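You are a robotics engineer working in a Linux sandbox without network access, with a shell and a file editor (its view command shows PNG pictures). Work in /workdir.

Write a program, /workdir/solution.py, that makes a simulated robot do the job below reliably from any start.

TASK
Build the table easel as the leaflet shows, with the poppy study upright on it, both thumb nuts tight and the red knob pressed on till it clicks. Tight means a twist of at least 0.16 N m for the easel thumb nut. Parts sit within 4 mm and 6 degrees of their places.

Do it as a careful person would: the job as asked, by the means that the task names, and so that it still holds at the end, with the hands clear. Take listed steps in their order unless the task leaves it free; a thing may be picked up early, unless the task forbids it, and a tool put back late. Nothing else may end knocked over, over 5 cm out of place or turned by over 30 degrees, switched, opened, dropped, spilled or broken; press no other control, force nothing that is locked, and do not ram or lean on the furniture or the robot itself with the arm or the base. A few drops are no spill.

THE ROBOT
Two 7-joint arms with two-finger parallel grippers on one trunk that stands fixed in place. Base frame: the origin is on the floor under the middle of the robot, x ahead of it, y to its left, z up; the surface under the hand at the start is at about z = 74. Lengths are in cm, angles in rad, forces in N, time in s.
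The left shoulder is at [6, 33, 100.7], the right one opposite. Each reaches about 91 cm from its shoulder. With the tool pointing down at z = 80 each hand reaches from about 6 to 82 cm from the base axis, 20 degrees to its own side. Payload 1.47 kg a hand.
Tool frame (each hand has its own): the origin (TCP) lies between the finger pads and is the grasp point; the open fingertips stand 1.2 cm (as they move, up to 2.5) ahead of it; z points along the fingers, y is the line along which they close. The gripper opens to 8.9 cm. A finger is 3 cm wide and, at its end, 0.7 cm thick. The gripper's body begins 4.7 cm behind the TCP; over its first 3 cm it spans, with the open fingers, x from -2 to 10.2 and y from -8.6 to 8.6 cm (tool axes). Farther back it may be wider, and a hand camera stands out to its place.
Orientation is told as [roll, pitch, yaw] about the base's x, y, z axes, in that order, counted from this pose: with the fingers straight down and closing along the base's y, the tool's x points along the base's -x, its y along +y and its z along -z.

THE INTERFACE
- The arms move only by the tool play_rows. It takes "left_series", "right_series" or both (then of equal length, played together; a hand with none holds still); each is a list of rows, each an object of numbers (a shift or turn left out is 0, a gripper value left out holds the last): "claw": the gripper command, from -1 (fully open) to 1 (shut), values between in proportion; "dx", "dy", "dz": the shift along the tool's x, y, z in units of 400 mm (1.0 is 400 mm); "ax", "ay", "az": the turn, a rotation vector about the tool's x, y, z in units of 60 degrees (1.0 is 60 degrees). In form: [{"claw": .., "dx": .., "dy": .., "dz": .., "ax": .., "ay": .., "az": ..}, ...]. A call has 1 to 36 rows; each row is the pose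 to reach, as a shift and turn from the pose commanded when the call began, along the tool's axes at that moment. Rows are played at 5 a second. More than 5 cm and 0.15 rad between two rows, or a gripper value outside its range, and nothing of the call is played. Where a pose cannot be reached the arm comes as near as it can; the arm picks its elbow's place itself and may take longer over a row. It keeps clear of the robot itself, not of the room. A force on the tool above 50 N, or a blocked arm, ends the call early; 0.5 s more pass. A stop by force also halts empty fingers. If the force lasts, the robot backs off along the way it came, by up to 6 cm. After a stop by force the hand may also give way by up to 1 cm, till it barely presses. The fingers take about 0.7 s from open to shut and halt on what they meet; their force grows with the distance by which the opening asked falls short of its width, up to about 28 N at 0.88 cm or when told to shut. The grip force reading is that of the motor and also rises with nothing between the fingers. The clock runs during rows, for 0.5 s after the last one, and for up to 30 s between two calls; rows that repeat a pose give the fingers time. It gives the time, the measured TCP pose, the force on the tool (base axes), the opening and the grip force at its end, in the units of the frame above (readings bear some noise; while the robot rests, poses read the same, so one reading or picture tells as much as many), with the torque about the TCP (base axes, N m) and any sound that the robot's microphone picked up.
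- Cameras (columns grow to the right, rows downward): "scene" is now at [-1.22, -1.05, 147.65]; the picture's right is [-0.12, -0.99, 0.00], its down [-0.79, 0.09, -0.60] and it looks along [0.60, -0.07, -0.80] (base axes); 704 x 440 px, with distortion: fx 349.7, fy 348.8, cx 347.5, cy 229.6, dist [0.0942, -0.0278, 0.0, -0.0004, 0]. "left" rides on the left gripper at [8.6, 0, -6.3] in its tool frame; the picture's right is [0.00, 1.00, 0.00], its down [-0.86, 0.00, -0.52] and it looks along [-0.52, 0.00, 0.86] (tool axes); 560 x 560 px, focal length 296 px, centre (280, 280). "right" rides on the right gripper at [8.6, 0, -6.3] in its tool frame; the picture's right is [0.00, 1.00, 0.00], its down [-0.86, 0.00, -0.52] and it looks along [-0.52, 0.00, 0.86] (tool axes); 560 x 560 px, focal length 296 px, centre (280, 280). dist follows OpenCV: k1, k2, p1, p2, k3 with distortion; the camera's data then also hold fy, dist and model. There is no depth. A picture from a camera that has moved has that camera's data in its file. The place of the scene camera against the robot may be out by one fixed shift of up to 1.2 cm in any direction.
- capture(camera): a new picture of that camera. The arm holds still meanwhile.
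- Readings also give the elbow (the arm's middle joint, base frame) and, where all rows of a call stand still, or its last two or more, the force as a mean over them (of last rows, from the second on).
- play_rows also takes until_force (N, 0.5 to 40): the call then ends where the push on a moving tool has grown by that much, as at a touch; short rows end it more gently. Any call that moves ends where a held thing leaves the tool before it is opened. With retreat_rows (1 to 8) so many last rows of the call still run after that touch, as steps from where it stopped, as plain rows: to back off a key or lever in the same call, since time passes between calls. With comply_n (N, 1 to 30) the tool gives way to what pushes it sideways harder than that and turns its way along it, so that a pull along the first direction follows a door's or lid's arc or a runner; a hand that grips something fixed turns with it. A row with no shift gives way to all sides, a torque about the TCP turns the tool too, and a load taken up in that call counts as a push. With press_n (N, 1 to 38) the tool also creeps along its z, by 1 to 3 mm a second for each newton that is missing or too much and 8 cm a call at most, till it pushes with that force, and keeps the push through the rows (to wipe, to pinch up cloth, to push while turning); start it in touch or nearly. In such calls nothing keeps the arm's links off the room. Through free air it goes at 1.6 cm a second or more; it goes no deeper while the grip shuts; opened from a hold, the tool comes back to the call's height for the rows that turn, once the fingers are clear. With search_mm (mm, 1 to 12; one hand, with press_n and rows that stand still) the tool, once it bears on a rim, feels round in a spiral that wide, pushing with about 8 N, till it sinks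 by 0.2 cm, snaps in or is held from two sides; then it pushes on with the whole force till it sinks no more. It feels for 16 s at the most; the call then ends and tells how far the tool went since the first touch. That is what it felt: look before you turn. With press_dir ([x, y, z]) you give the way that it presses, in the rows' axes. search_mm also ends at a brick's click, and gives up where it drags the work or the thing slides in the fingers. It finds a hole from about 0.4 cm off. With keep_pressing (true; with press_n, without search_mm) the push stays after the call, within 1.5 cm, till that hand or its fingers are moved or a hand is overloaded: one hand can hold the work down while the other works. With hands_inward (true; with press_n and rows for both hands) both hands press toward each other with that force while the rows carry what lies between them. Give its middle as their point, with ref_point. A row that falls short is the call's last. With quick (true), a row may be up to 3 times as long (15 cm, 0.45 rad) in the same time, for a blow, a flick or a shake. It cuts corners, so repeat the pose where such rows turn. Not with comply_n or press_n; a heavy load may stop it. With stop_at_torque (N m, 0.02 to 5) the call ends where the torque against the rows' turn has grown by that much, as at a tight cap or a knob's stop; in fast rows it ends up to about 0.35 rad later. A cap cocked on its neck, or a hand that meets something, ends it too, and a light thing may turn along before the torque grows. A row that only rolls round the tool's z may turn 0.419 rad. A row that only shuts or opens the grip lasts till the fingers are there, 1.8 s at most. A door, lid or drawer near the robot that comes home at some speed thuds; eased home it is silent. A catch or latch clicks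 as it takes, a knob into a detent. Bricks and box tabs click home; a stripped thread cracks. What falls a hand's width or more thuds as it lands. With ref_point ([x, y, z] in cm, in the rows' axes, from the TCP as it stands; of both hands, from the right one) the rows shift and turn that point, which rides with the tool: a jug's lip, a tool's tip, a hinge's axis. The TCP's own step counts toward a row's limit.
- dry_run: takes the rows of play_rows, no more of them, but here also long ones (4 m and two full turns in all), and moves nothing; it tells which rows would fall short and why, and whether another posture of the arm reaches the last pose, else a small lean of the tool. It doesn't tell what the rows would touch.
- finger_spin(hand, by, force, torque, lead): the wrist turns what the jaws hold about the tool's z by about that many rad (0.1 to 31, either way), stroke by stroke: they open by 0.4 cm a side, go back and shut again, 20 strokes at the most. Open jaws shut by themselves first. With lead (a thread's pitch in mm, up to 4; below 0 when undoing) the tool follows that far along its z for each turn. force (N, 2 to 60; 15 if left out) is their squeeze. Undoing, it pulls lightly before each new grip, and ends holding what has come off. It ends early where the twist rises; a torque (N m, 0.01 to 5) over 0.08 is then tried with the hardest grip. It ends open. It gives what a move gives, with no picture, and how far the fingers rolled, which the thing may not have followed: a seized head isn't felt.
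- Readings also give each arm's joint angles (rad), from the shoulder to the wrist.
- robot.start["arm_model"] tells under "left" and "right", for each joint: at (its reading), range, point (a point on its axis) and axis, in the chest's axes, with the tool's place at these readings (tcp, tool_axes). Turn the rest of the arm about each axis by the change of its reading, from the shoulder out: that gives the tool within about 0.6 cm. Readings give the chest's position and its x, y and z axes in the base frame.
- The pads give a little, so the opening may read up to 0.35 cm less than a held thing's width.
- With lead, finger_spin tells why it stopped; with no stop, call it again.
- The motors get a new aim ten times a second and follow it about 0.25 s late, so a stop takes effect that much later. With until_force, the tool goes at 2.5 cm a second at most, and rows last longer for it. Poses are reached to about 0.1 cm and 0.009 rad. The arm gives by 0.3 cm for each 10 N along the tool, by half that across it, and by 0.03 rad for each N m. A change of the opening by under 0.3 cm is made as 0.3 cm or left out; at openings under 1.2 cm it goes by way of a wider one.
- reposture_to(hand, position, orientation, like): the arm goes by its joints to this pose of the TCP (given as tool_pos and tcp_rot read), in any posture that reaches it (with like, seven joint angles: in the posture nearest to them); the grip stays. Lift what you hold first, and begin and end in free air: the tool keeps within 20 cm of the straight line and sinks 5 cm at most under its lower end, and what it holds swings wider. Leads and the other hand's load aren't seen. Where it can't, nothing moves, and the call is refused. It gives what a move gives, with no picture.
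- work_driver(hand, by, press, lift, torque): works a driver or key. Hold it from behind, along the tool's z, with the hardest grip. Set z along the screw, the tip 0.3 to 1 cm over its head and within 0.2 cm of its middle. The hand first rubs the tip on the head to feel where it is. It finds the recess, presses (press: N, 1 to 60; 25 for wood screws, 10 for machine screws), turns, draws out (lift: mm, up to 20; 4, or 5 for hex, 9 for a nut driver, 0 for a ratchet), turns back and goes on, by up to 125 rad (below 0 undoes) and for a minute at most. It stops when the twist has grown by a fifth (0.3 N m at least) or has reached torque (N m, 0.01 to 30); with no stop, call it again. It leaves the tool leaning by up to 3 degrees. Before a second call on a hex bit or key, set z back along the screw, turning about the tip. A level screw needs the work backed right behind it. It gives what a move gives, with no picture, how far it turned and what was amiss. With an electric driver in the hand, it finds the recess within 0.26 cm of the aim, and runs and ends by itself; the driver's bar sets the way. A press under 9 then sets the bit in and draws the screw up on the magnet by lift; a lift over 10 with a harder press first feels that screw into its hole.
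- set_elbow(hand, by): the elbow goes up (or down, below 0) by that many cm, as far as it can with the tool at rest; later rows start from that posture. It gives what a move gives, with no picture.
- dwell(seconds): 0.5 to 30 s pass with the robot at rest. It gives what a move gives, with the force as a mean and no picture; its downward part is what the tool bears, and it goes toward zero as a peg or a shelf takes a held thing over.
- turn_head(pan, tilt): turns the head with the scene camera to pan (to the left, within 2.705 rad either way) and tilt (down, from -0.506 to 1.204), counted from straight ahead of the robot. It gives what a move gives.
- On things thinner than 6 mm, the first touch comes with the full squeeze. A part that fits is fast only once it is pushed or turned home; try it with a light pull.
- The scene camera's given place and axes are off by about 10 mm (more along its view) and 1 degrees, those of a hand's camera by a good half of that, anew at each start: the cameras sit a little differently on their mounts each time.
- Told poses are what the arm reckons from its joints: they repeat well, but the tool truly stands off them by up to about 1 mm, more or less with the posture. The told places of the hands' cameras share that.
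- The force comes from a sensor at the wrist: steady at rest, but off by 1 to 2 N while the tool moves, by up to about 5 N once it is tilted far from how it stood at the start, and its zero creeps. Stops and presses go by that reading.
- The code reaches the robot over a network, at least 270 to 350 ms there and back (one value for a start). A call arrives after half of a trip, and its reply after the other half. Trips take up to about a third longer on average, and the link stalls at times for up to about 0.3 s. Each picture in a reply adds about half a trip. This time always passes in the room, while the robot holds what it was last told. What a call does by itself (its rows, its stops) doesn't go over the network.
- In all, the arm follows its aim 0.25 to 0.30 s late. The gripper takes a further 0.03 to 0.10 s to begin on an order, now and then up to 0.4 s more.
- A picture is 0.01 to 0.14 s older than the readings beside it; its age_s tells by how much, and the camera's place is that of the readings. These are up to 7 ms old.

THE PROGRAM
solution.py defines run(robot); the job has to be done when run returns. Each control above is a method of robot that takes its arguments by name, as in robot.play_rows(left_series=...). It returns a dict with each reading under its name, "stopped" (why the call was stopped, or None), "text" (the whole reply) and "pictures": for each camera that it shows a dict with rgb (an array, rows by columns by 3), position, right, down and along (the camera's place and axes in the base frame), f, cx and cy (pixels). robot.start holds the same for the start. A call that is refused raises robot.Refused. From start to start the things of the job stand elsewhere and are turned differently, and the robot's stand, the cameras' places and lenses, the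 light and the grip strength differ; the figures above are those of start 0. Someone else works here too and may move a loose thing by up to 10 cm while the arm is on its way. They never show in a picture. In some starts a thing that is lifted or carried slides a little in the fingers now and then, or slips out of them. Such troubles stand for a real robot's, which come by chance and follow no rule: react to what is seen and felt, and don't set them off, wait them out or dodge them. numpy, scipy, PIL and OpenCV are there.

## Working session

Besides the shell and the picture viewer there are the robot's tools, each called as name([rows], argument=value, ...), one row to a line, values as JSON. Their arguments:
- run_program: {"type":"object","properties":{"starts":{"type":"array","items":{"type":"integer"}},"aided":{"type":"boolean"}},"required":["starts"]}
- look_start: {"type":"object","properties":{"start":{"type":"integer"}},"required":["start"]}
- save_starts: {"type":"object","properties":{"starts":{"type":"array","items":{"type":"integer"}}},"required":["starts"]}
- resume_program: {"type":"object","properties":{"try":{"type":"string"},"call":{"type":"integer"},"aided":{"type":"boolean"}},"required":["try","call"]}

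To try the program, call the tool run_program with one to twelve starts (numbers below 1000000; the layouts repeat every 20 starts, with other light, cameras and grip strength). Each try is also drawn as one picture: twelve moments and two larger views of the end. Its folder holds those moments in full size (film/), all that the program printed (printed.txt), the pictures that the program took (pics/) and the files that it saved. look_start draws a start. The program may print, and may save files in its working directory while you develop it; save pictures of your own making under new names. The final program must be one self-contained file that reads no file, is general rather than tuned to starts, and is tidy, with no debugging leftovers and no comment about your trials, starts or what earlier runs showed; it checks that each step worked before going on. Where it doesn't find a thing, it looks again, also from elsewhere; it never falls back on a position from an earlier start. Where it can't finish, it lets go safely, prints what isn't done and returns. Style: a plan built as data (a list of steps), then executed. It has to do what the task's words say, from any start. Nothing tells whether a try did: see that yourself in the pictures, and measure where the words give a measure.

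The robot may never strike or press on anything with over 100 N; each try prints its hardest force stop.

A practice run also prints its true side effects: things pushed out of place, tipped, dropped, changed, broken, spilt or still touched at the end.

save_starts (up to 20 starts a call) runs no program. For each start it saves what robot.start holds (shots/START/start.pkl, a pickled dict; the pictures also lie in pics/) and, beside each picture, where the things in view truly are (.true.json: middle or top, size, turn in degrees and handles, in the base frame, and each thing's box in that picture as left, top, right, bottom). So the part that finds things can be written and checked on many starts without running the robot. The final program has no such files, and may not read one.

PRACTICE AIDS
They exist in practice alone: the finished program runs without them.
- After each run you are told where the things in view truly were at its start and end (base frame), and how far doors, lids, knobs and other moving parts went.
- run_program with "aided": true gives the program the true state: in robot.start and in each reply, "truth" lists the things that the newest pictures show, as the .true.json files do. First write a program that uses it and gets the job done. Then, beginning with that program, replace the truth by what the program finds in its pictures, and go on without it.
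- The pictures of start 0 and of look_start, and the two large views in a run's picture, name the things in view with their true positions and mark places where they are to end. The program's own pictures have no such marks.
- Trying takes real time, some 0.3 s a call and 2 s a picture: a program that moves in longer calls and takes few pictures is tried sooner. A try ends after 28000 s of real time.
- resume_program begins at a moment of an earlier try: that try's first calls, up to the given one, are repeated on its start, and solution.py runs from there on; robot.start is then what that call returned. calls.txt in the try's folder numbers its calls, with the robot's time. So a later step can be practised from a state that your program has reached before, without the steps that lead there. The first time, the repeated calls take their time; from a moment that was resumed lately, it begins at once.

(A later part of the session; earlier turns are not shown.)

```bash
cd /workdir; python3 - <<'E'
s=open('src/g_scene.py').read()
a=s.index('    def seat_riders'); b=s.index('    def calibrate')
s=s[:a]+s[b:]
s=s.replace('''            if not thing.guess and self.find(thing, views):
                self.seat_riders(thing, views)
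''','''            if not thing.guess and self.find(thing, views):
                for name, offset in self.RIDERS.get(thing.kind.name, []):
                    next(t for t in self.every(name) if not t.guess).set(thing.T @ offset)
''')
s=s.replace('''                score = support(seen) + 0.6 * likeness
                LOG(kind.name, T[:2, 3], round(np.degrees(yaw_of(T))), likeness, support(seen))
''','''                score = support(seen) + 0.6 * likeness + 0.3 * (marked(seen) - 0.5)
                LOG(kind.name, T[:2, 3], round(np.degrees(yaw_of(T))), likeness, support(seen), marked(seen))
''')
s=s.replace('''        boxes = kind.shape.hull.at(rest)
        height =''','''        boxes = kind.shape.body.at(rest)
        height =''')
s=s.replace('size = kind.shape.hull.at(rest).extent().max(0)','size = kind.shape.body.at(rest).extent().max(0)')
s=s.replace('(0.4 + 0.06 * size[0], 0.4 + 0.06 * size[1], 0.02)','(0.4 + 0.03 * size[0], 0.4 + 0.03 * size[1], 0.02)')
open('src/g_scene.py','w').write(s)
s=open('src/d_vision.py').read()
s=s.replace('''def search(''','''def marked(sightings):
    """The share of the shapes' marks that show the colour that they should have."""
    right, count = 0.5, 1
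    for s in sightings:
        T, eye = resolve(s.chain)[0], s.view.T[:3, 3]
        for colour, points, normal in s.shape.marks:
            points = moved(T, points)
            pixels, _ = s.view.project(points)
            keep = (s.view.contains(pixels) & ~s.blockers.hide(points, eye)
                    & (unit(eye - points) @ T[:3, :3] @ normal > 0.2))
            if keep.any():
                columns, rows = np.int32(pixels[keep].round()).T
                right, count = right + s.view.shows(colour)[rows, columns].mean(), count + 1
    return right / count


def search(''')
s=s.replace('''    white=((-0.9, -0.15, -1.0), (1.0, 0.1, -0.12)))''','''    white=((-1.5, -0.15, -1.0), (1.0, 0.1, -0.1)),
    dark=((-5.0, -1.0, -1.0), (-0.55, 1.0, 1.0)))''')
open('src/d_vision.py','w').write(s)
s=open('src/b_shapes.py').read()
s=s.replace('''        self.flanks = []
''','''        self.flanks = []
        self.marks = []
''')
s=s.replace('''    def _add(''','''    @property
    def body(self):
        """The hull without pegs and studs."""
        volume = self.hull.half.prod(1)
        return self.hull[volume > 0.03 * volume.max()]

    def mark(self, colour, normal, *points):
        """Points that show a telling colour from the side of the normal."""
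        self.marks.append((colour, np.array(points, float), normal))
        return self

    def _add(''')
open('src/b_shapes.py','w').write(s)
s=open('src/f_parts.py').read()
s=s.replace('''    return shape.ring((0, -0.8, 5.6), -Y, 0.44, hole=True).ring((0, 0.8, 5.6), Y, 0.44, hole=True)
''','''    for side in (-Y, Y):
        shape.ring(0.8 * side + 5.6 * Z, side, 0.44, hole=True).mark("dark", side, 0.8 * side + 5.6 * Z)
    for side in (-X, X, -Y, Y):
        shape.mark("white", side, 18.2 * Z, 18.7 * Z, 19.2 * Z)
    return shape


def mast_shape():
    shape = Shape().block((-1, -0.5, 0), (1, 0.5, 23.6)).rod(0.3, 23.6, 24.4, ends=(False, True))
    for side in (-Y, Y):
        shape.mark("beech", side, 0.2 * side + 24.05 * Z)
    return shape


def study_shape():
    paper = [(x, -0.25, z) for x in (-5, -4, 4, 5) for z in (4, 6, 11, 12.5)]
    return Shape().block((-6.2, -0.25, 0), (6.2, 0.25, 13.8)).mark("white", -Y, *paper)
''')
s=s.replace('''Shape().block((-1, -0.5, 0), (1, 0.5, 23.6))
         .rod(0.3, 23.6, 24.4, ends=(False, True)), "walnut"''','''mast_shape(), "walnut"''')
s=s.replace('''Kind("study", Shape().block((-6.2, -0.25, 0), (6.2, 0.25, 13.8)),''','''Kind("study", study_shape(),''')
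s=s.replace('''Shape().block((-7.2, -3, 0), (7.2, 3, 3.2)), "walnut", turns=HALF_TURN)''','''Shape().block((-7.3, -3, 0), (7.3, 3, 3.3)), "walnut")''')
s=s.replace('cup_shape(2.2, 5.0, 1.98)','cup_shape(2.18, 5.0, 1.94)').replace('cup_shape(1.8, 6.2, 1.55)','cup_shape(1.77, 6.2, 1.53)').replace('disc_shape(1.18, 1.2, 0.32)','disc_shape(1.16, 1.3, 0.3)')
s=s.replace('''    return shape.ring((0, 0, 0), -Z, bore, hole=True).ring((0, 0, height), Z, bore, hole=True)
''','''    for side, level in ((-Z, 0 * Z), (Z, height * Z)):
        shape.ring(level, side, bore, hole=True).mark("dark", side, level)
    return shape
''')
s=s.replace('''    slope = turn(X, -0.52)
    shape = Shape().line((-21, 0, 0), (21, 0, 0), -Y, -Y)
    for x in (-21, 21):
        shape.line((x, 0, 0), moved(slope, (x, 0, 20)), Z - Y, Z - Y)
    shape.hull = Boxes.of(((-21, 0, 0), (21, 12, 31))).at(slope)
''','''    slope = shift(0, 0, 0.5) @ turn(X, -0.495)
    shape = Shape().line((-21, 0, 0.5), (21, 0, 0.5), -Y, -Y)
    for x in (-21, 21):
        shape.line((x, 0, 0.5), moved(slope, (x, 0, 20)), Z - Y, Z - Y)
    shape.hull = Boxes.of(((-21.2, 0, 0), (21.2, 2, 31))).at(slope) + Boxes.of(((-21.2, 0, 0), (21.2, 15, 1)))
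''')
s=s.replace('''        corners = shape.hull.at(T).corners().reshape(-1, 3)
''','''        corners = shape.body.at(T).corners().reshape(-1, 3)
''')
open('src/f_parts.py','w').write(s)
s=open('src/g_scene.py').read()
s=s.replace('''            strip = Boxes.of(((-21, 0, 0), (21, 3, 1)), ((-21, 3, 0), (-15, 6, 1)))''','''            strip = Boxes.of(((-21, 0, 0), (21, 3, 1)))''')
s=s.replace('''        for rest in kind.rests[:rests]:
''','''        for rest in kind.rests[:rests] if kind.name != "leaflet" else [SAME]:
''')
open('src/g_scene.py','w').write(s)
E
python3 d3.py; python3 d3.py 2 | grep -E "upright|mast|nut|stand|leaf|knob|clamp"
```

```text
0 [0.8 6.  0.4] 34.8 missing [] bad [('study', [0.38, 3.13])]
1 [0.8 5.9 0.3] 24.9 missing [] bad [('study', [0.43, 0.0]), ('beaker', [0.3, 0.0])]
2 [0.8 5.9 0.3] 29.7 missing [] bad [('study', [0.5, 0.0])]
3 [0.7 5.8 0.3] 24.6 missing [] bad [('study', [0.41, 0.0])]
4 [0.8 5.3 0.3] 39.6 missing [] bad [('study', [0.33, 0.01])]
5 [0.6 4.6 0.3] 19.8 missing [] bad [('study', [0.37, 0.01])]
6 [0.7 5.  0.4] 29.7 missing [] bad [('study', [0.4, 0.0])]
7 [0.9 5.8 0.4] 29.7 missing [] bad [('study', [0.33, 0.01])]
8 [0.8 5.8 0.4] 29.7 missing [] bad [('study', [0.32, 0.01])]
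9 [0.8 7.1 0.4] 39.9 missing [] bad [('study', [0.39, 0.01])]
14 [0.7 5.7 0.4] 39.9 missing [] bad [('study', [0.4, 0.01])]
16 [0.8 4.9 0.4] 34.8 missing [] bad [('upright', [0.28, 0.0]), ('study', [0.29, 0.0])]
    leaflet [ 76.8 -15. ] -98 1.0 0.93 0.5
    stand [ 59.7 -34.2] 91 0.58 0.68 0.5
    stand [ 59.7 -34.2] -89 0.58 0.68 0.82
    stand [ 40.5 -29.4] 85 0.56 0.34 0.25
    stand [ 40.5 -29.4] -95 0.56 0.34 0.25
    upright [65.35 30.16] 89 0.76 0.72 0.03
    upright [48.05 30.44] -91 0.76 0.8 0.74
    upright [57.99 20.92] 71 0.71 0.74 0.03
    upright [41.61 26.48] -109 0.71 0.81 0.68
    upright [57.99 20.92] 71 0.71 0.74 0.03
    upright [41.61 26.48] -109 0.71 0.81 0.68
    mast [60.19 14.22] 101 0.85 0.89 0.08
    mast [37.01  9.78] -79 0.85 0.88 0.81
    clamp [70.5 11.1] 60 0.76 0.85 0.5
    clamp [70.5 11.1] -120 0.76 0.89 0.5
    knob [61.2 38.1] 0 0.45 0.27 0.5
    knob [ 64.5 -52.5] 0 0.42 0.95 0.5
    nut [ 69.3 -29.1] 0 0.74 0.83 0.21
    nut [ 37.2 -41.4] 0 0.67 0.73 0.1
    nut [52.5 37.8] 0 0.54 0.46 0.17
    nut [ 37.2 -41.4] 0 0.67 0.73 0.1
    nut [52.5 37.8] 0 0.54 0.46 0.17
```

```bash
cd /workdir; python3 - <<'E'
s=open('src/f_parts.py').read()
s=s.replace('''shape.ring(level, side, bore, hole=True).mark("dark", side, level)''','''shape.ring(level, side, bore, hole=True)''')
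s=s.replace('''    return shape.window(0, 0.5, 1.8, 1.06, 0.56)''','''    shape.mark("dark", Z, (0, 0.6, 1.8)).mark("beech", Z, (0, -0.6, 1.8))
    return shape.window(0, 0.5, 1.8, 1.06, 0.56)''')
open('src/f_parts.py','w').write(s)
s=open('src/g_scene.py').read()
s=s.replace('0.3 * (marked(seen) - 0.5)','0.4 * (marked(seen) - 0.5)')
open('src/g_scene.py','w').write(s)
E
cat > d5.py <<'E'
from d3 import *
ims=[]
for s in STARTS[:8]:
    M,th,_,_,_=pickle.load(open(f'v/scene{s}.pkl','rb')); V,tr,_=views_of(f'runs/006_start{s}',{k:Guess(T) for k,T in M.items()})
    th=dict(th); T=[truth_pose(t)[1] for t in tr if 'study' in t['name']][0]
    g=Guess(T,(.2,.2,.1),.03); S=[Sighting(v,KINDS['study'].shape,[g],v.robot+KINDS['stand'].shape.core.at(th['stand'])) for v in V]
    fit(S,[g],[(g,g.cov)]); print(s,to_twist(inv(T)@th['stand']),to_twist(inv(T)@g.T),round(support(S),2),round(marked(S),2))
    if s in(0,2):
        for i in(5,6,7):
            S2=[S[i],Sighting(V[i],KINDS['stand'].shape,[th['stand']],V[i].robot)]; ims.append(overlay(S2,3,True))
tile(ims,'v/m.png',1800)
E
python3 d5.py
```

```text
0 [ 0.433  0.049 -0.572  0.     0.001 -3.134] [ 0.073  0.079  0.03   0.    -0.003  0.009] 0.88 0.17
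1 [ 0.451  0.012 -0.566  0.003  0.001  0.   ] [ 0.011 -0.007  0.056  0.001  0.001 -0.001] 0.92 0.62
2 [ 0.498 -0.017 -0.572  0.003 -0.001  0.002] [ 0.141  0.014 -0.008  0.006  0.001  0.007] 0.73 0.82
3 [ 0.422  0.018 -0.575  0.004  0.002  0.001] [ 0.06   0.009  0.035  0.004 -0.     0.004] 0.78 0.82
4 [ 0.363  0.022 -0.598  0.004  0.002 -0.004] [-0.083 -0.117 -0.082 -0.01   0.004 -0.004] 0.77 0.77
5 [ 0.36  -0.004 -0.566  0.004  0.002  0.007] [ 0.018  0.028  0.003  0.01  -0.005  0.004] 0.82 0.86
6 [ 0.399  0.016 -0.553  0.004  0.    -0.003] [ 0.055 -0.043  0.058 -0.002 -0.001  0.   ] 0.78 0.78
7 [ 0.309  0.07  -0.584  0.005  0.001  0.007] [-0.109 -0.014 -0.01  -0.005  0.006  0.011] 0.76 0.82
```

View /workdir/v/m.png

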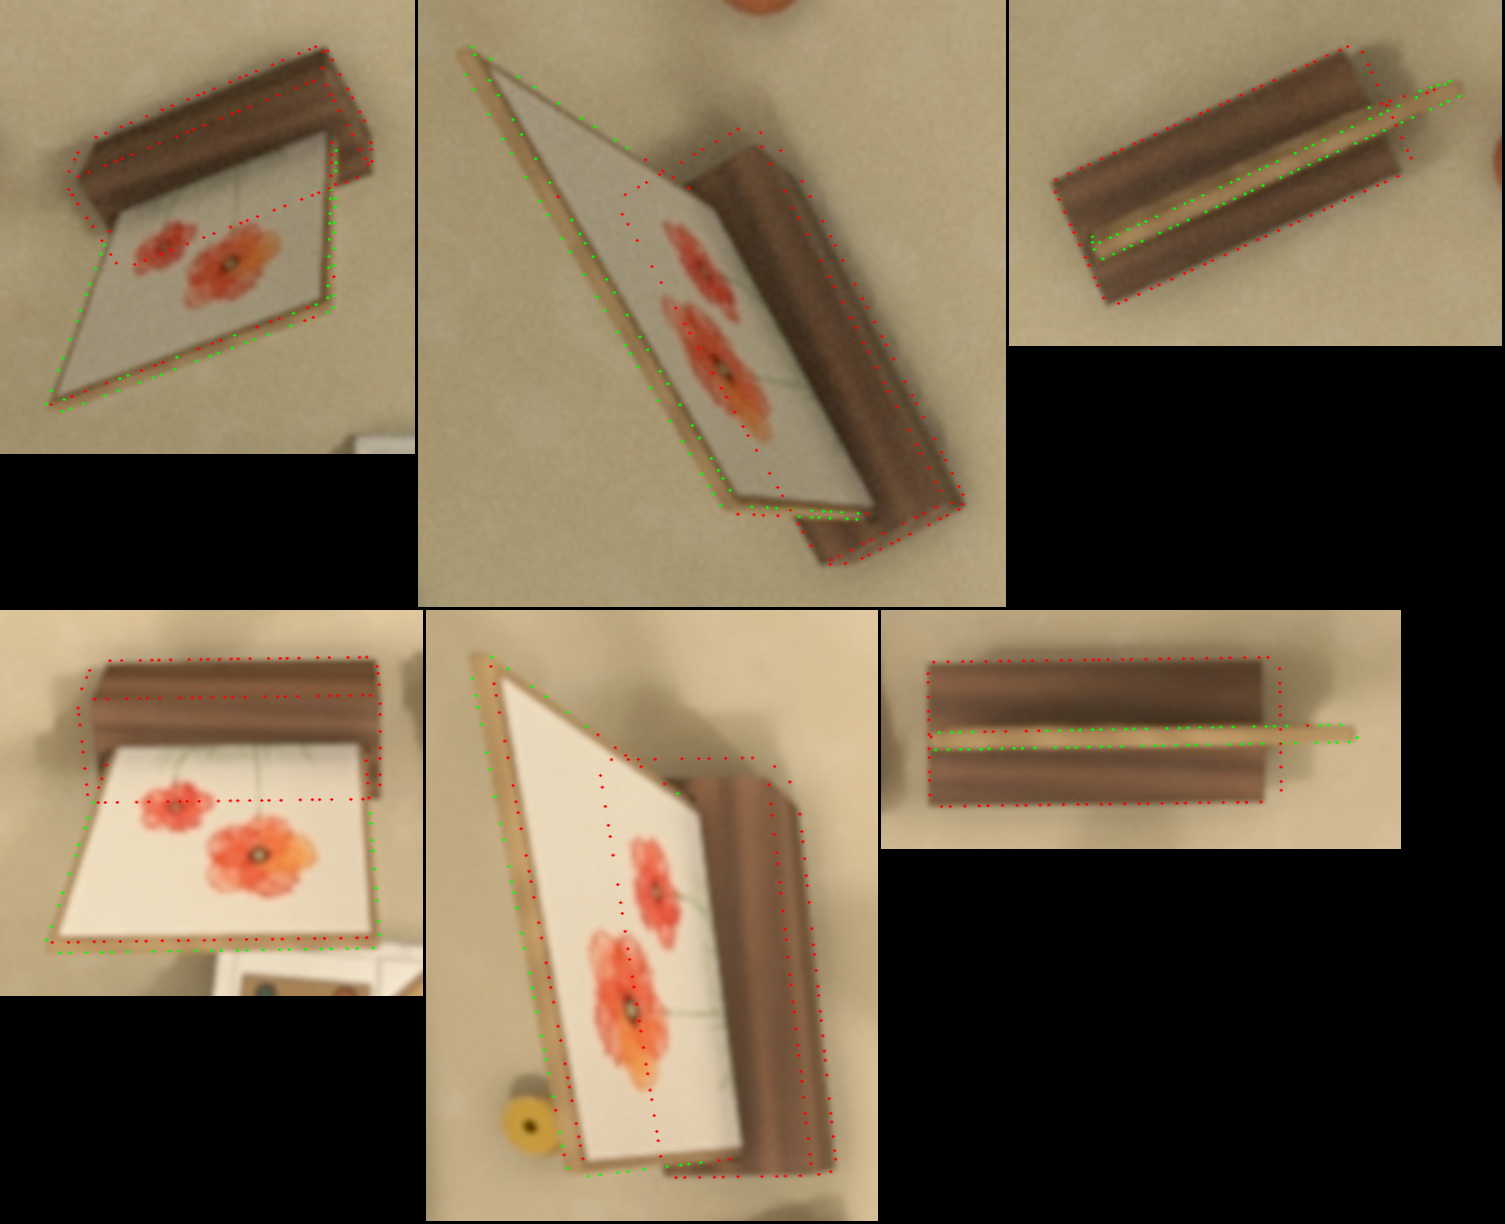

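```bash
cd /workdir; cat > d5.py <<'E'
from d3 import *
acc=0
for s in STARTS[:8]:
    M,th,_,_,_=pickle.load(open(f'v/scene{s}.pkl','rb')); V,tr,_=views_of(f'runs/006_start{s}',{k:Guess(T) for k,T in M.items()})
    T=[truth_pose(t)[1] for t in tr if 'study' in t['name']][0]
    x,z=np.meshgrid(np.arange(-5.,6),np.arange(13.,3,-1)); P=moved(T,np.dstack([x,0*x-.25,z])); px,_=V[5].project(P)
    acc=acc+(cv2.remap(V[5].tint,np.float32(px),None,1)[...,1]>.3)
print(acc)
E
python3 d5.py
```

```text
[[0 0 0 0 0 0 0 0 0 0 0]
 [0 0 0 0 0 0 0 0 0 0 0]
 [0 0 4 8 8 7 0 0 0 0 0]
 [0 0 8 8 8 8 0 0 0 0 0]
 [0 0 5 8 8 8 0 0 0 0 0]
 [0 0 0 8 7 1 0 8 5 0 0]
 [0 0 0 0 0 0 4 8 8 0 0]
 [0 0 0 0 0 0 1 8 8 0 0]
 [0 0 0 0 0 0 0 0 0 0 0]
 [0 0 0 0 0 0 0 0 0 0 0]]
```

```bash
cd /workdir; python3 -c "
from dev import *
s=load(0); m=s['arm_model']['left']; print(np.array(m['range']).T); print(np.array(m['point'])); print(np.array(m['axis']))
L=log('runs/006_start0'); print(L[1][3]['text'][:700])
L=log('runs/005_start13')
for e in L:
    if isinstance(e[3],dict) and e[3].get('stopped'): print(e[1],e[3]['stopped'])
"; python3 montage.py v/m.png 2 1 runs/006_start4/pics/000_scene.png runs/006_start4/film/$(ls runs/006_start4/film | sed -n 5p)
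```

```text
[[-3.054 -2.025 -3.054 -0.052 -3.054 -1.658 -3.054]
 [ 3.054  2.059  3.054  3.159  3.054  3.107  3.054]]
[[ 6.   33.    0.  ]
 [ 6.   33.    0.  ]
 [ 2.02 35.88 28.89]
 [ 5.99 32.56 29.76]
 [32.94 10.06 30.71]
 [32.94 10.06 30.71]
 [38.77  5.17 21.02]]
[[ 0.     0.    -1.   ]
 [ 0.587  0.809  0.   ]
 [ 0.136 -0.099 -0.986]
 [ 0.641  0.768  0.011]
 [-0.755  0.627  0.194]
 [ 0.638  0.77  -0.004]
 [ 0.001  0.004  1.   ]]
time_s: 1.3
left_tool_pos: [37.79, 14.01, 107.73]
left_tcp_rot: [-0.005, 0.25, 0.0]
left_contact_force: [-0.2, 0.0, -0.1]
left_torque: [0.02, -0.03, 0.0]
left_opening: 8.88
left_gripper_force: 0.0
left_joint angles: [0.541, -0.182, -0.072, 1.892, 0.105, 1.651, -2.672]
left_elbow: [6.1, 33.4, 130.51]
right_tool_pos: [43.96, -46.64, 104.93]
right_tcp_rot: [-0.002, 0.0, 0.003]
right_contact_force: [-0.3, 0.0, 0.3]
right_torque: [0.01, -0.05, 0.0]
right_opening: 8.88
right_gripper_force: 0.1
right_joint angles: [-1.45, -0.466, 0.902, 2.058, 0.365, 1.396, 2.468]
right_elbow: [8.91, -22.32, 128.31]
chest position: [0.01, 0.01, 100.7]
chest axes: [[1.0, 0.0, 0.0], [0.0, 1.0, -0.0001], [0.0, 0.0001,Traceback (most recent call last):
  File "<string>", line 5, in <module>
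    L=log('runs/005_start13')
  File "/workdir/dev.py", line 35, in log
    f=open(d+'/log.pkl','rb'); o=[]
FileNotFoundError: [Errno 2] No such file or directory: 'runs/005_start13/log.pkl'
```

View /workdir/v/m.png

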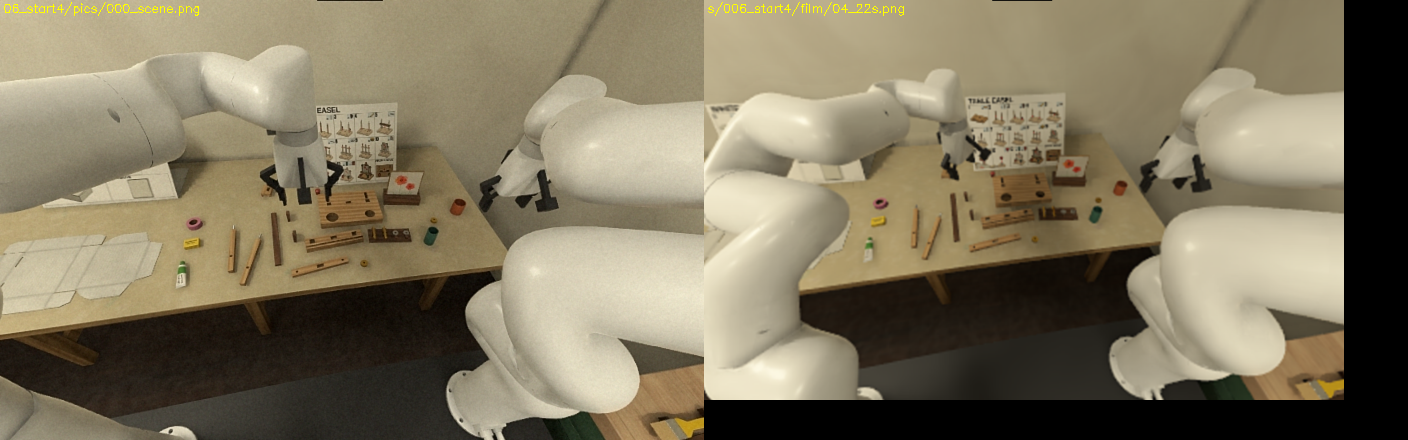

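```bash
cd /workdir; python3 - <<'E'
s=open('src/d_vision.py').read()
a=s.index('    def doubt(self'); b=s.index('def resolve')
s=s[:a]+'''    def doubt(self, cm, rad):
        self.cov = np.diag(np.r_[np.ones(3) * cm, np.ones(3) * rad] ** 2)
        return self


'''+s[b:]
s=s.replace('''    dark=((''','''    poppy=((-2.0, 0.3, -1.0), (1.0, 3.0, 1.0)),
    dark=((''')
open('src/d_vision.py','w').write(s)

s=open('src/e_arm.py').read()
a=s.index('class Arm:')
s=s[:a]+'''class Arm:
    """One arm with its gripper and camera."""

    def __init__(self, robot, side):
        self.robot, self.side = robot, side
        self.linkage = Linkage(robot.start, side)
        self.mount = Guess(cm=(0.45, 0.45, 0.9), rad=0.01)
        self.load = None
        self.read(robot.start)
        self.aim = self.tool

    def read(self, reply):
        self.reply = reply
        value = {key.removeprefix(self.side + "_"): v for key, v in reply.items()}
        self.tool = pose(value["tool_pos"],
                         Rotation.from_euler("xyz", value["tcp_rot"]).as_matrix() @ DOWN)
        self.chain = [self.tool]
        self.joints = np.array(value["joint angles"], float)
        self.opening = float(value["opening"])
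        self.force = np.array(value["contact_force"], float)

    def command(self, name, **arguments):
        try:
            self.read(getattr(self.robot, name)(**arguments))
        except self.robot.Refused as refusal:
            raise Trouble(f"{name} was refused: {refusal}") from None
        LOG("  ", self.side, name, self.reply["stopped"], "force", self.force, "opening", self.opening)
        if self.load and "left the tool" in (self.reply["stopped"] or ""):
            self.aim = self.tool
            raise Trouble(f"the {self.load.kind.name} slipped out of the fingers")

    def play(self, poses, opening=None, **options):
        """Plays the poses as rows; tells whether the last one was reached."""
        for first in range(0, len(poses), 36):
            rows = []
            for T in poses[first:first + 36]:
                twist = to_twist(inv(self.aim) @ T) / np.repeat([40, PI / 3], 3)
                rows.append(dict(zip(("dx", "dy", "dz", "ax", "ay", "az"), map(float, twist))))
                if opening is not None:
                    rows[-1]["claw"] = float(np.clip(1 - 2 * opening / WIDE_OPEN, -1, 1))
            self.command("play_rows", **{f"{self.side}_series": rows}, **options)
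            distance, angle = gap(T, self.tool)
            if self.reply["stopped"] or distance > 0.6 or angle > 0.04:
                self.aim = self.tool
                return False
            self.aim = T
        return True

    def path(self, *goals, step=3.5, start=None):
        poses = [self.aim if start is None else start]
        for goal in goals:
            distance, angle = gap(poses[-1], goal)
            n = int(max(distance / step, angle / 0.11)) + 1
            poses += between(poses[-1], goal, np.arange(1, n + 1) / n)
        return poses[1:]

    def move(self, *goals, step=3.5, opening=None, **options):
        return self.play(self.path(*goals, step=step), opening, **options)

    def set_fingers(self, opening):
        if abs(opening - self.opening) > 0.25:
            self.play([self.aim], opening)

    def swing(self, goal, q):
        angles = Rotation.from_matrix(goal[:3, :3] @ DOWN).as_euler("xyz")
        self.command("reposture_to", hand=self.side, position=goal[:3, 3].tolist(),
                     orientation=angles.tolist(), like=q.tolist())
        self.aim = goal
        if self.reply["stopped"] or gap(goal, self.tool)[0] > 1.0:
            self.aim = self.tool
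            raise Trouble(f"the {self.side} arm was stopped on its way")

    def hand(self, opening=None):
        """The gripper and what it holds, in the tool frame."""
        boxes = hand_boxes(self.opening if opening is None else opening)
        if self.load:
            boxes += self.load.shape.hull.at(self.load.local)
        return boxes

    def boxes(self):
        return self.linkage.links(self.joints[None]) + self.hand().at(self.tool)

    def capture(self, other):
        """A picture. The other arm may stand in it."""
        picture = self.robot.capture(camera=self.side)["pictures"][self.side]
        axes = np.column_stack([picture[key] for key in ("right", "down", "along")])
        tool = pose(picture["position"], Rotation.from_matrix(axes).as_matrix()) @ inv(CAMERA)
        self.chain = [tool, Guess(cm=0.08, rad=0.003)]
        robot = hand_boxes(self.opening)[:-3].grown(0.1).at(tool)
        robot += other.linkage.links(other.joints[None])
        robot += hand_boxes(other.opening).grown(0.15).at(other.tool)
        return View(picture, self.chain + [CAMERA, self.mount], robot)


'''
open('src/e_arm.py','w').write(s)

s=open('src/f_parts.py').read()
s=s.replace('''    paper = [(x, -0.25, z) for x in (-5, -4, 4, 5) for z in (4, 6, 11, 12.5)]
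    return Shape().block((-6.2, -0.25, 0), (6.2, 0.25, 13.8)).mark("white", -Y, *paper)
''','''    shape = Shape().block((-6.2, -0.25, 0), (6.2, 0.25, 13.8))
    return shape.mark("poppy", -Y, (-2, -0.25, 10), (-1, -0.25, 9), (2.5, -0.25, 7))
''')
s=s[:s.index('def resting(')]
s+='''@dataclass(eq=False)
class Grip:
    """The tool's pose in a part's frame, the part's width there, and how unwelcome the grip is."""
    T: np.ndarray
    width: float
    cost: float
    play: float = 0.7


def grips(points, pointing, cameras, width, leans, cost=0.0, play=0.7, corner=False):
    """Grips whose fingertips reach as deep as a point, with the camera on one of the given sides.

    leans maps each lean about the line of closing to its cost; below 0 the hand leans toward the
    camera. With corner, a leaning fingertip has its leading corner near the point.
    """
    found = []
    for point, camera, (lean, extra) in itertools.product(points, cameras, leans.items()):
        square = pose(point, np.column_stack([camera, np.cross(pointing, camera), pointing]))
        tip = shift(corner * 0.7 * np.sign(lean), 0, -TIP_CORNER * abs(np.sin(lean)))
        T = square @ tip @ turn(Y, lean) @ shift(0, 0, -finger_reach(width))
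        found.append(Grip(T, width, cost + extra, play))
    return found


@dataclass(eq=False)
class Kind:
    """A sort of thing: its look, its grips, the ways in which it can lie (the usual one first),
    and either the turns that change nothing about it or the axis about which it is round."""
    name: str
    shape: Shape
    colour: str
    grips: list = ()
    lies: tuple = (SAME,)
    turns: tuple = (SAME,)
    axis: np.ndarray = None

    def __post_init__(self):
        self.rests = []
        for T in self.lies:
            corners = self.shape.body.at(T).corners().reshape(-1, 3)
            middle = (corners.min(0) + corners.max(0)) / 2
            self.rests.append(shift(-middle[0], -middle[1], -corners[:, 2].min()) @ T)
        if self.axis is not None:
            self.turns = [T @ turn(self.axis, k * PI / 8) for T in self.turns for k in range(16)]


HALF_TURN = (SAME, turn(Z, PI))
ON_BACK, ON_SIDE, OVER = turn(X, -PI / 2), turn(Y, PI / 2), turn(Y, PI)
FAR = {0.55: 6, 0.8: 6.5, 1.0: 7}    # leans that serve only to fetch a thing from far off
POSTS = {-0.26: 0, -0.1: 0.6, -0.45: 1.0}

KINDS = {kind.name: kind for kind in (
    Kind("base", base_shape(), "beech", (
        grips([(-7, -7.3, 1.5)], -Z, (X, -X), 1.4, {0: 0, 0.25: 1}, play=1.1)
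        + grips([(-10.05, -5, 1.5)], -Z, (Y, -Y), 2.9, {0: 0, 0.25: 1}, play=1.1)
        + grips([(9.77, 5.05, 1.5), (-9.77, 5.05, 1.5)], -Z, (Y, -Y), 3.46, {0: 1.5}, play=0.21))),
    Kind("leaflet", leaflet_shape(), "white"),
    Kind("tray", tray_shape(), "walnut"),
    Kind("stand", Shape().block((-6.9, -3, 0), (6.9, 3, 3.3)), "walnut"),
    Kind("study", study_shape(), "white",
         grips([(-3.5, 0, 12.1), (3.5, 0, 12.1)], -Z, (X, -X), 0.5, {0: 0, 0.3: 0.4, -0.3: 0.6}),
         (ON_BACK,)),
    Kind("ledge", ledge_shape(), "beech", (
        grips([(x, -1.65, 1.52) for x in (-2, 0, 2)], -Z, (X, -X), 1.8, {0: 0}, play=0.45)
        + grips([(x, 0, 0.2) for x in (-3, 0, 3)], -Z, (X, -X), 5.1, {0: 1, 0.3: 1.5, -0.3: 1.5})
        + grips([(0, 0, 2.0)], Z, (X, -X), 5.1, {0: 6}))),
    Kind("rail", rail_shape(), "beech",
         grips([(-3.75, 0, 0.2), (3.75, 0, 0.2)], -Z, (X,), 2.4, {0: 0, 0.25: 0.5, -0.25: 0.7}),
         turns=HALF_TURN + tuple(shift(0, 0, 1.2) @ OVER @ T for T in HALF_TURN)),
    Kind("upright", upright_shape(), "beech", (
        grips([(0, 0.6, 9), (0, 0.6, 11)], Y, (Z,), 1.6, POSTS)
        + grips([(0.6, 0, 9)], X, (Z,), 1.6, POSTS, cost=1)
        + grips([(0, 0.6, 9)], Y, (Z, -Z), 1.6, {0: 6, 0.5: 6.5})),
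        (ON_BACK, ON_SIDE @ ON_BACK), HALF_TURN),
    Kind("mast", mast_shape(), "walnut", (
        grips([(0, 0.35, 11.5), (0, 0.35, 13.5)], Y, (Z,), 2.0, POSTS)
        + grips([(0, 0.35, 12)], Y, (Z, -Z), 2.0, {0: 6, 0.4: 6.5})), (ON_BACK,), HALF_TURN),
    Kind("clamp", clamp_shape(), "beech", (
        grips([(0, 0, 0.75)], -Z, (Y, -Y), 5.2, {0: 0.3, 0.3: 0.8, -0.3: 0.8})
        + grips([(0, 0, 0.2)], -Z, (X, -X), 3.7, {0: 0, 0.3: 0.5, -0.3: 0.5, **FAR})
        + grips([(0, 0, 0.2)], -Z, (Y, -Y), 5.2, FAR))),
    Kind("brace", brace_shape(), "walnut", (
        grips([(0, -0.1, 2.3)], -Z, (Y,), 1.0, {-0.46: 0, -0.62: 0.4})
        + grips([(0, -0.1, 2.3)], -Z, (-Y,), 1.0, {0.46: 1.5, 0.7: 0.8})
        + grips([(0, 0, 1.5)], -Z, (Y, -Y), 1.0, {0: 6, **FAR})),
        (SAME, ON_SIDE, inv(ON_SIDE))),
    Kind("pot", cup_shape(2.18, 5.0, 1.94), "clay",
         grips([(0, 0, 2.3)], -Z, (X,), 4.4, {0.35: 0, 0.6: 0.3, -0.35: 0.5, 0: 0.5}), axis=Z),
    Kind("beaker", cup_shape(1.77, 6.2, 1.53), "green",
         grips([(0, 0, 3.0)], -Z, (X,), 3.6, {0.35: 0, 0.6: 0.3, -0.35: 0.5, 0: 0.5}), axis=Z),
    Kind("knob", knob_shape(), "red",
         grips([(0, 0, 0.7)], -Z, (X,), 2.2, {0: 0}, corner=True)
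         + grips([(0, 0, 0.3)], -Z, (X,), 2.2, FAR, corner=True), axis=Z),
    Kind("nut", disc_shape(1.16, 1.3, 0.3), "brass",
         grips([(0, 0, 0.25)], -Z, (X,), 2.35, {0: 0, **FAR}, corner=True),
         turns=(SAME, shift(0, 0, 1.3) @ OVER), axis=Z),
    Kind("washer", disc_shape(1.0, 0.3, 0.34), "white",
         grips([(0, 0, -0.2)], -Z, (X,), 2.0, {0: 0}, play=0.4)
         + grips([(0, 0, 0.08)], -Z, (X,), 2.0, {0: 3}, play=0.4), axis=Z),
    Kind("pin", Shape().rod(0.4, -2.6, 2.6, axis=Y), "brass",
         grips([(0, -2.3, -1.25)], -Z, (-Y,), 0.8, {-0.44: 0}, play=0.5)
         + grips([(0, -2.45, -0.3)], -Z, (-Y,), 0.8, {0: 6}, play=0.5),
         turns=HALF_TURN, axis=Y))}


'''
s=s.replace('''# ---------------------------------------------------------------------------- the parts
''','''# ---------------------------------------------------------------------------- the parts
''')
open('src/f_parts.py','w').write(s)
s=open('src/a_math.py').read()
s=s.replace('PI = np.pi\n','SAME = np.eye(4)\nPI = np.pi\n').replace('from dataclasses import dataclass, field','from dataclasses import dataclass')
open('src/a_math.py','w').write(s)
s=open('src/c_hand.py').read()
s=s.replace('WIDE_OPEN = 8.9\n','WIDE_OPEN = 8.9\nTIP_CORNER = 1.35\n').replace('((1.35, 0.65, 0.3, 0),','((TIP_CORNER, 0.65, 0.3, 0),')
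open('src/c_hand.py','w').write(s)

s=open('src/g_scene.py').read()
a=s.index('class Thing:'); b=s.index('class Scene:')
s=s[:a]+'''class Thing:
    """One thing. Its guess is the pose of a pivot on its carrier (a hand, the base or, with
    None, the room), and the offset leads from that pivot to the thing's own frame."""

    def __init__(self, kind):
        self.kind, self.shape = kind, kind.shape
        self.carrier, self.guess, self.offset = None, None, SAME
        self.seat = None

    @property
    def chain(self):
        return (self.carrier.chain if self.carrier else []) + [self.guess, self.offset]

    @property
    def local(self):
        return self.guess.T @ self.offset

    @property
    def T(self):
        return resolve(self.chain)[0]

    def set(self, local, carrier=None, pivot=None):
        """Without a pivot it gets a level one under its middle."""
        if pivot is None:
            boxes = self.shape.body.at(local)
            foot = (boxes.middle - boxes.extent())[:, 2].min()
            pivot = shift(*boxes.middle[0, :2], foot)
        self.carrier, self.guess, self.offset = carrier, Guess(pivot), inv(pivot) @ local


'''+s[b:]
a=s.index('    def candidates('); b=s.index('    def refine(')
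s=s[:a]+'''    def candidates(self, kind, rest, views):
        """Rough level poses of a kind of thing, each with its likeness, among no known things."""
        if kind.name == "leaflet":
            x, y = np.indices(Chart.SIZE) * Chart.CELL + Chart.ORIGIN[:, None, None]
            behind = (abs(x - self.base.T[0, 3] - 16) < 12) & (abs(y - self.base.T[1, 3]) < 20)
            askew = turn(Z, -PI / 2 - 0.3)
            foot = Boxes.of(((-21, 0, 0), (21, 3, 1))).at(askew)
            return [(T @ askew @ inv(rest), 1.0) for T, _ in
                    Chart(views, kind.colour, 0, Boxes()).matches(foot, 0.61, behind, 1)]
        boxes = kind.shape.body.at(rest)
        height = (boxes.middle + boxes.extent())[:, 2].max()
        chart = Chart(views, kind.colour, 0.6 * height, self.boxes().grown(0.3))
        if kind.axis is not None and abs(rest[2, :3] @ kind.axis) > 0.9:
            return chart.matches(boxes, 0.01, self.top, 3)
        spins = 2 if boxes.extent()[:, :2].max() > 2.4 else 8
        return [(T @ turn(Z, 2 * PI * k / spins), likeness)
                for T, likeness in chart.matches(boxes, PI, self.top, 3) for k in range(spins)]

    def find(self, thing, views, ways=1):
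        """Looks for a thing all over the table, lying in one of its first so many ways."""
        kind, best = thing.kind, (0.95, None, SAME)
        thing.guess, thing.carrier = None, None
        cores = self.boxes(which="core")
        group = [(kind.shape, SAME)] + [(KINDS[name].shape, offset)
                                        for name, offset in self.RIDERS.get(kind.name, [])]
        for rest in kind.rests[:ways]:
            size = kind.shape.body.at(rest).extent().max(0)[:2]
            for T, likeness in self.candidates(kind, rest, views):
                guess = Guess(T, (*(0.4 + 0.03 * size), 0.02),
                              (0.002, 0.002, min(0.5 / size.max(), 0.2)))
                own = Boxes.join(shape.core.at(T @ rest @ offset) for shape, offset in group[1:])
                seen = [Sighting(view, shape, [guess, rest @ offset], view.robot + cores + own)
                        for view in views for shape, offset in group]
                fit(seen, [guess], [(guess, guess.cov)])
                score = support(seen) + 0.6 * likeness + 0.4 * (marked(seen) - 0.5)
                LOG("     ", kind.name, T[:2, 3], round(np.degrees(yaw_of(T))), likeness, support(seen), marked(seen))
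                best = max(best, (score, guess, rest), key=lambda entry: entry[0])
        _, thing.guess, thing.offset = best
        return thing.guess is not None

    def calibrate(self, views):
        """Finds the base and, from its several views, how the cameras sit on the hands."""
        mounts = list({view.chain[-1]: None for view in views})
        start, best = [(m.T, m.cov) for m in mounts], (0.75, None, None)
        wide = Guess(cm=0.9, rad=(0.012, 0.012, 0.04)).cov
        for T, _ in self.candidates(self.base.kind, SAME, views)[:2]:
            for mount, (M, cov) in zip(mounts, start):
                mount.T, mount.cov = M, cov
            self.base.guess = Guess(T, (1, 1, 0.02), (0.001, 0.001, 0.06))
            seen = [s for s in self.sightings(self.base, views) if len(s) > 40]
            slack = [Guess(cm=0.06, rad=0.002) for _ in seen]
            for s, guess in zip(seen, slack):
                s.chain = s.chain + [guess]
            fit(seen, [self.base.guess] + mounts + slack, [(guess, wide) for guess in slack])
            LOG("base", support(seen), [round(support([s]), 2) for s in seen])
            best = max(best, (support(seen), self.base.guess, [m.T for m in mounts]),
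                       key=lambda entry: entry[0])
        _, self.base.guess, fitted = best
        for k, mount in enumerate(mounts):
            mount.T, mount.cov = (fitted[k], start[k][1] / 9) if fitted else start[k]
        return fitted is not None

'''+s[b:]
s=s.replace('''(0.001, 0.001, 0.02), SAME[:3, :3])''','''(0.001, 0.001, 0.02))''')
open('src/g_scene.py','w').write(s)
E
sed -i 's/v=View(p,\[C,Guess(cm=.05,rad=.002),mounts/v=View(p,[C,Guess(cm=.08,rad=.003),mounts/' d3.py; python3 d3.py
```

```text
0 [0.7 5.2 0.3] 34.8 missing [] bad [('study', [0.11, 3.13])]
1 [0.8 5.5 0.3] 24.9 missing [] bad [('beaker', [0.3, 0.0])]
2 [0.8 4.8 0.3] 29.7 missing [] bad []
3 [0.6 4.9 0.3] 24.6 missing [] bad []
4 [0.7 5.  0.3] 39.6 missing [] bad [('upright', [0.25, 0.01]), ('upright', [0.26, 0.0])]
5 [0.6 4.5 0.2] 19.8 missing [] bad []
6 [0.7 4.9 0.3] 29.7 missing [] bad [('study', [0.05, 3.14])]
7 [0.7 4.7 0.3] 29.7 missing [] bad [('study', [0.12, 3.13])]
8 [0.7 4.7 0.3] 29.7 missing [] bad []
9 [0.7 6.  0.3] 39.9 missing [] bad []
14 [0.6 4.6 0.3] 39.9 missing [] bad []
16 [0.6 4.7 0.3] 34.8 missing [] bad [('upright', [0.29, 0.0])]
```

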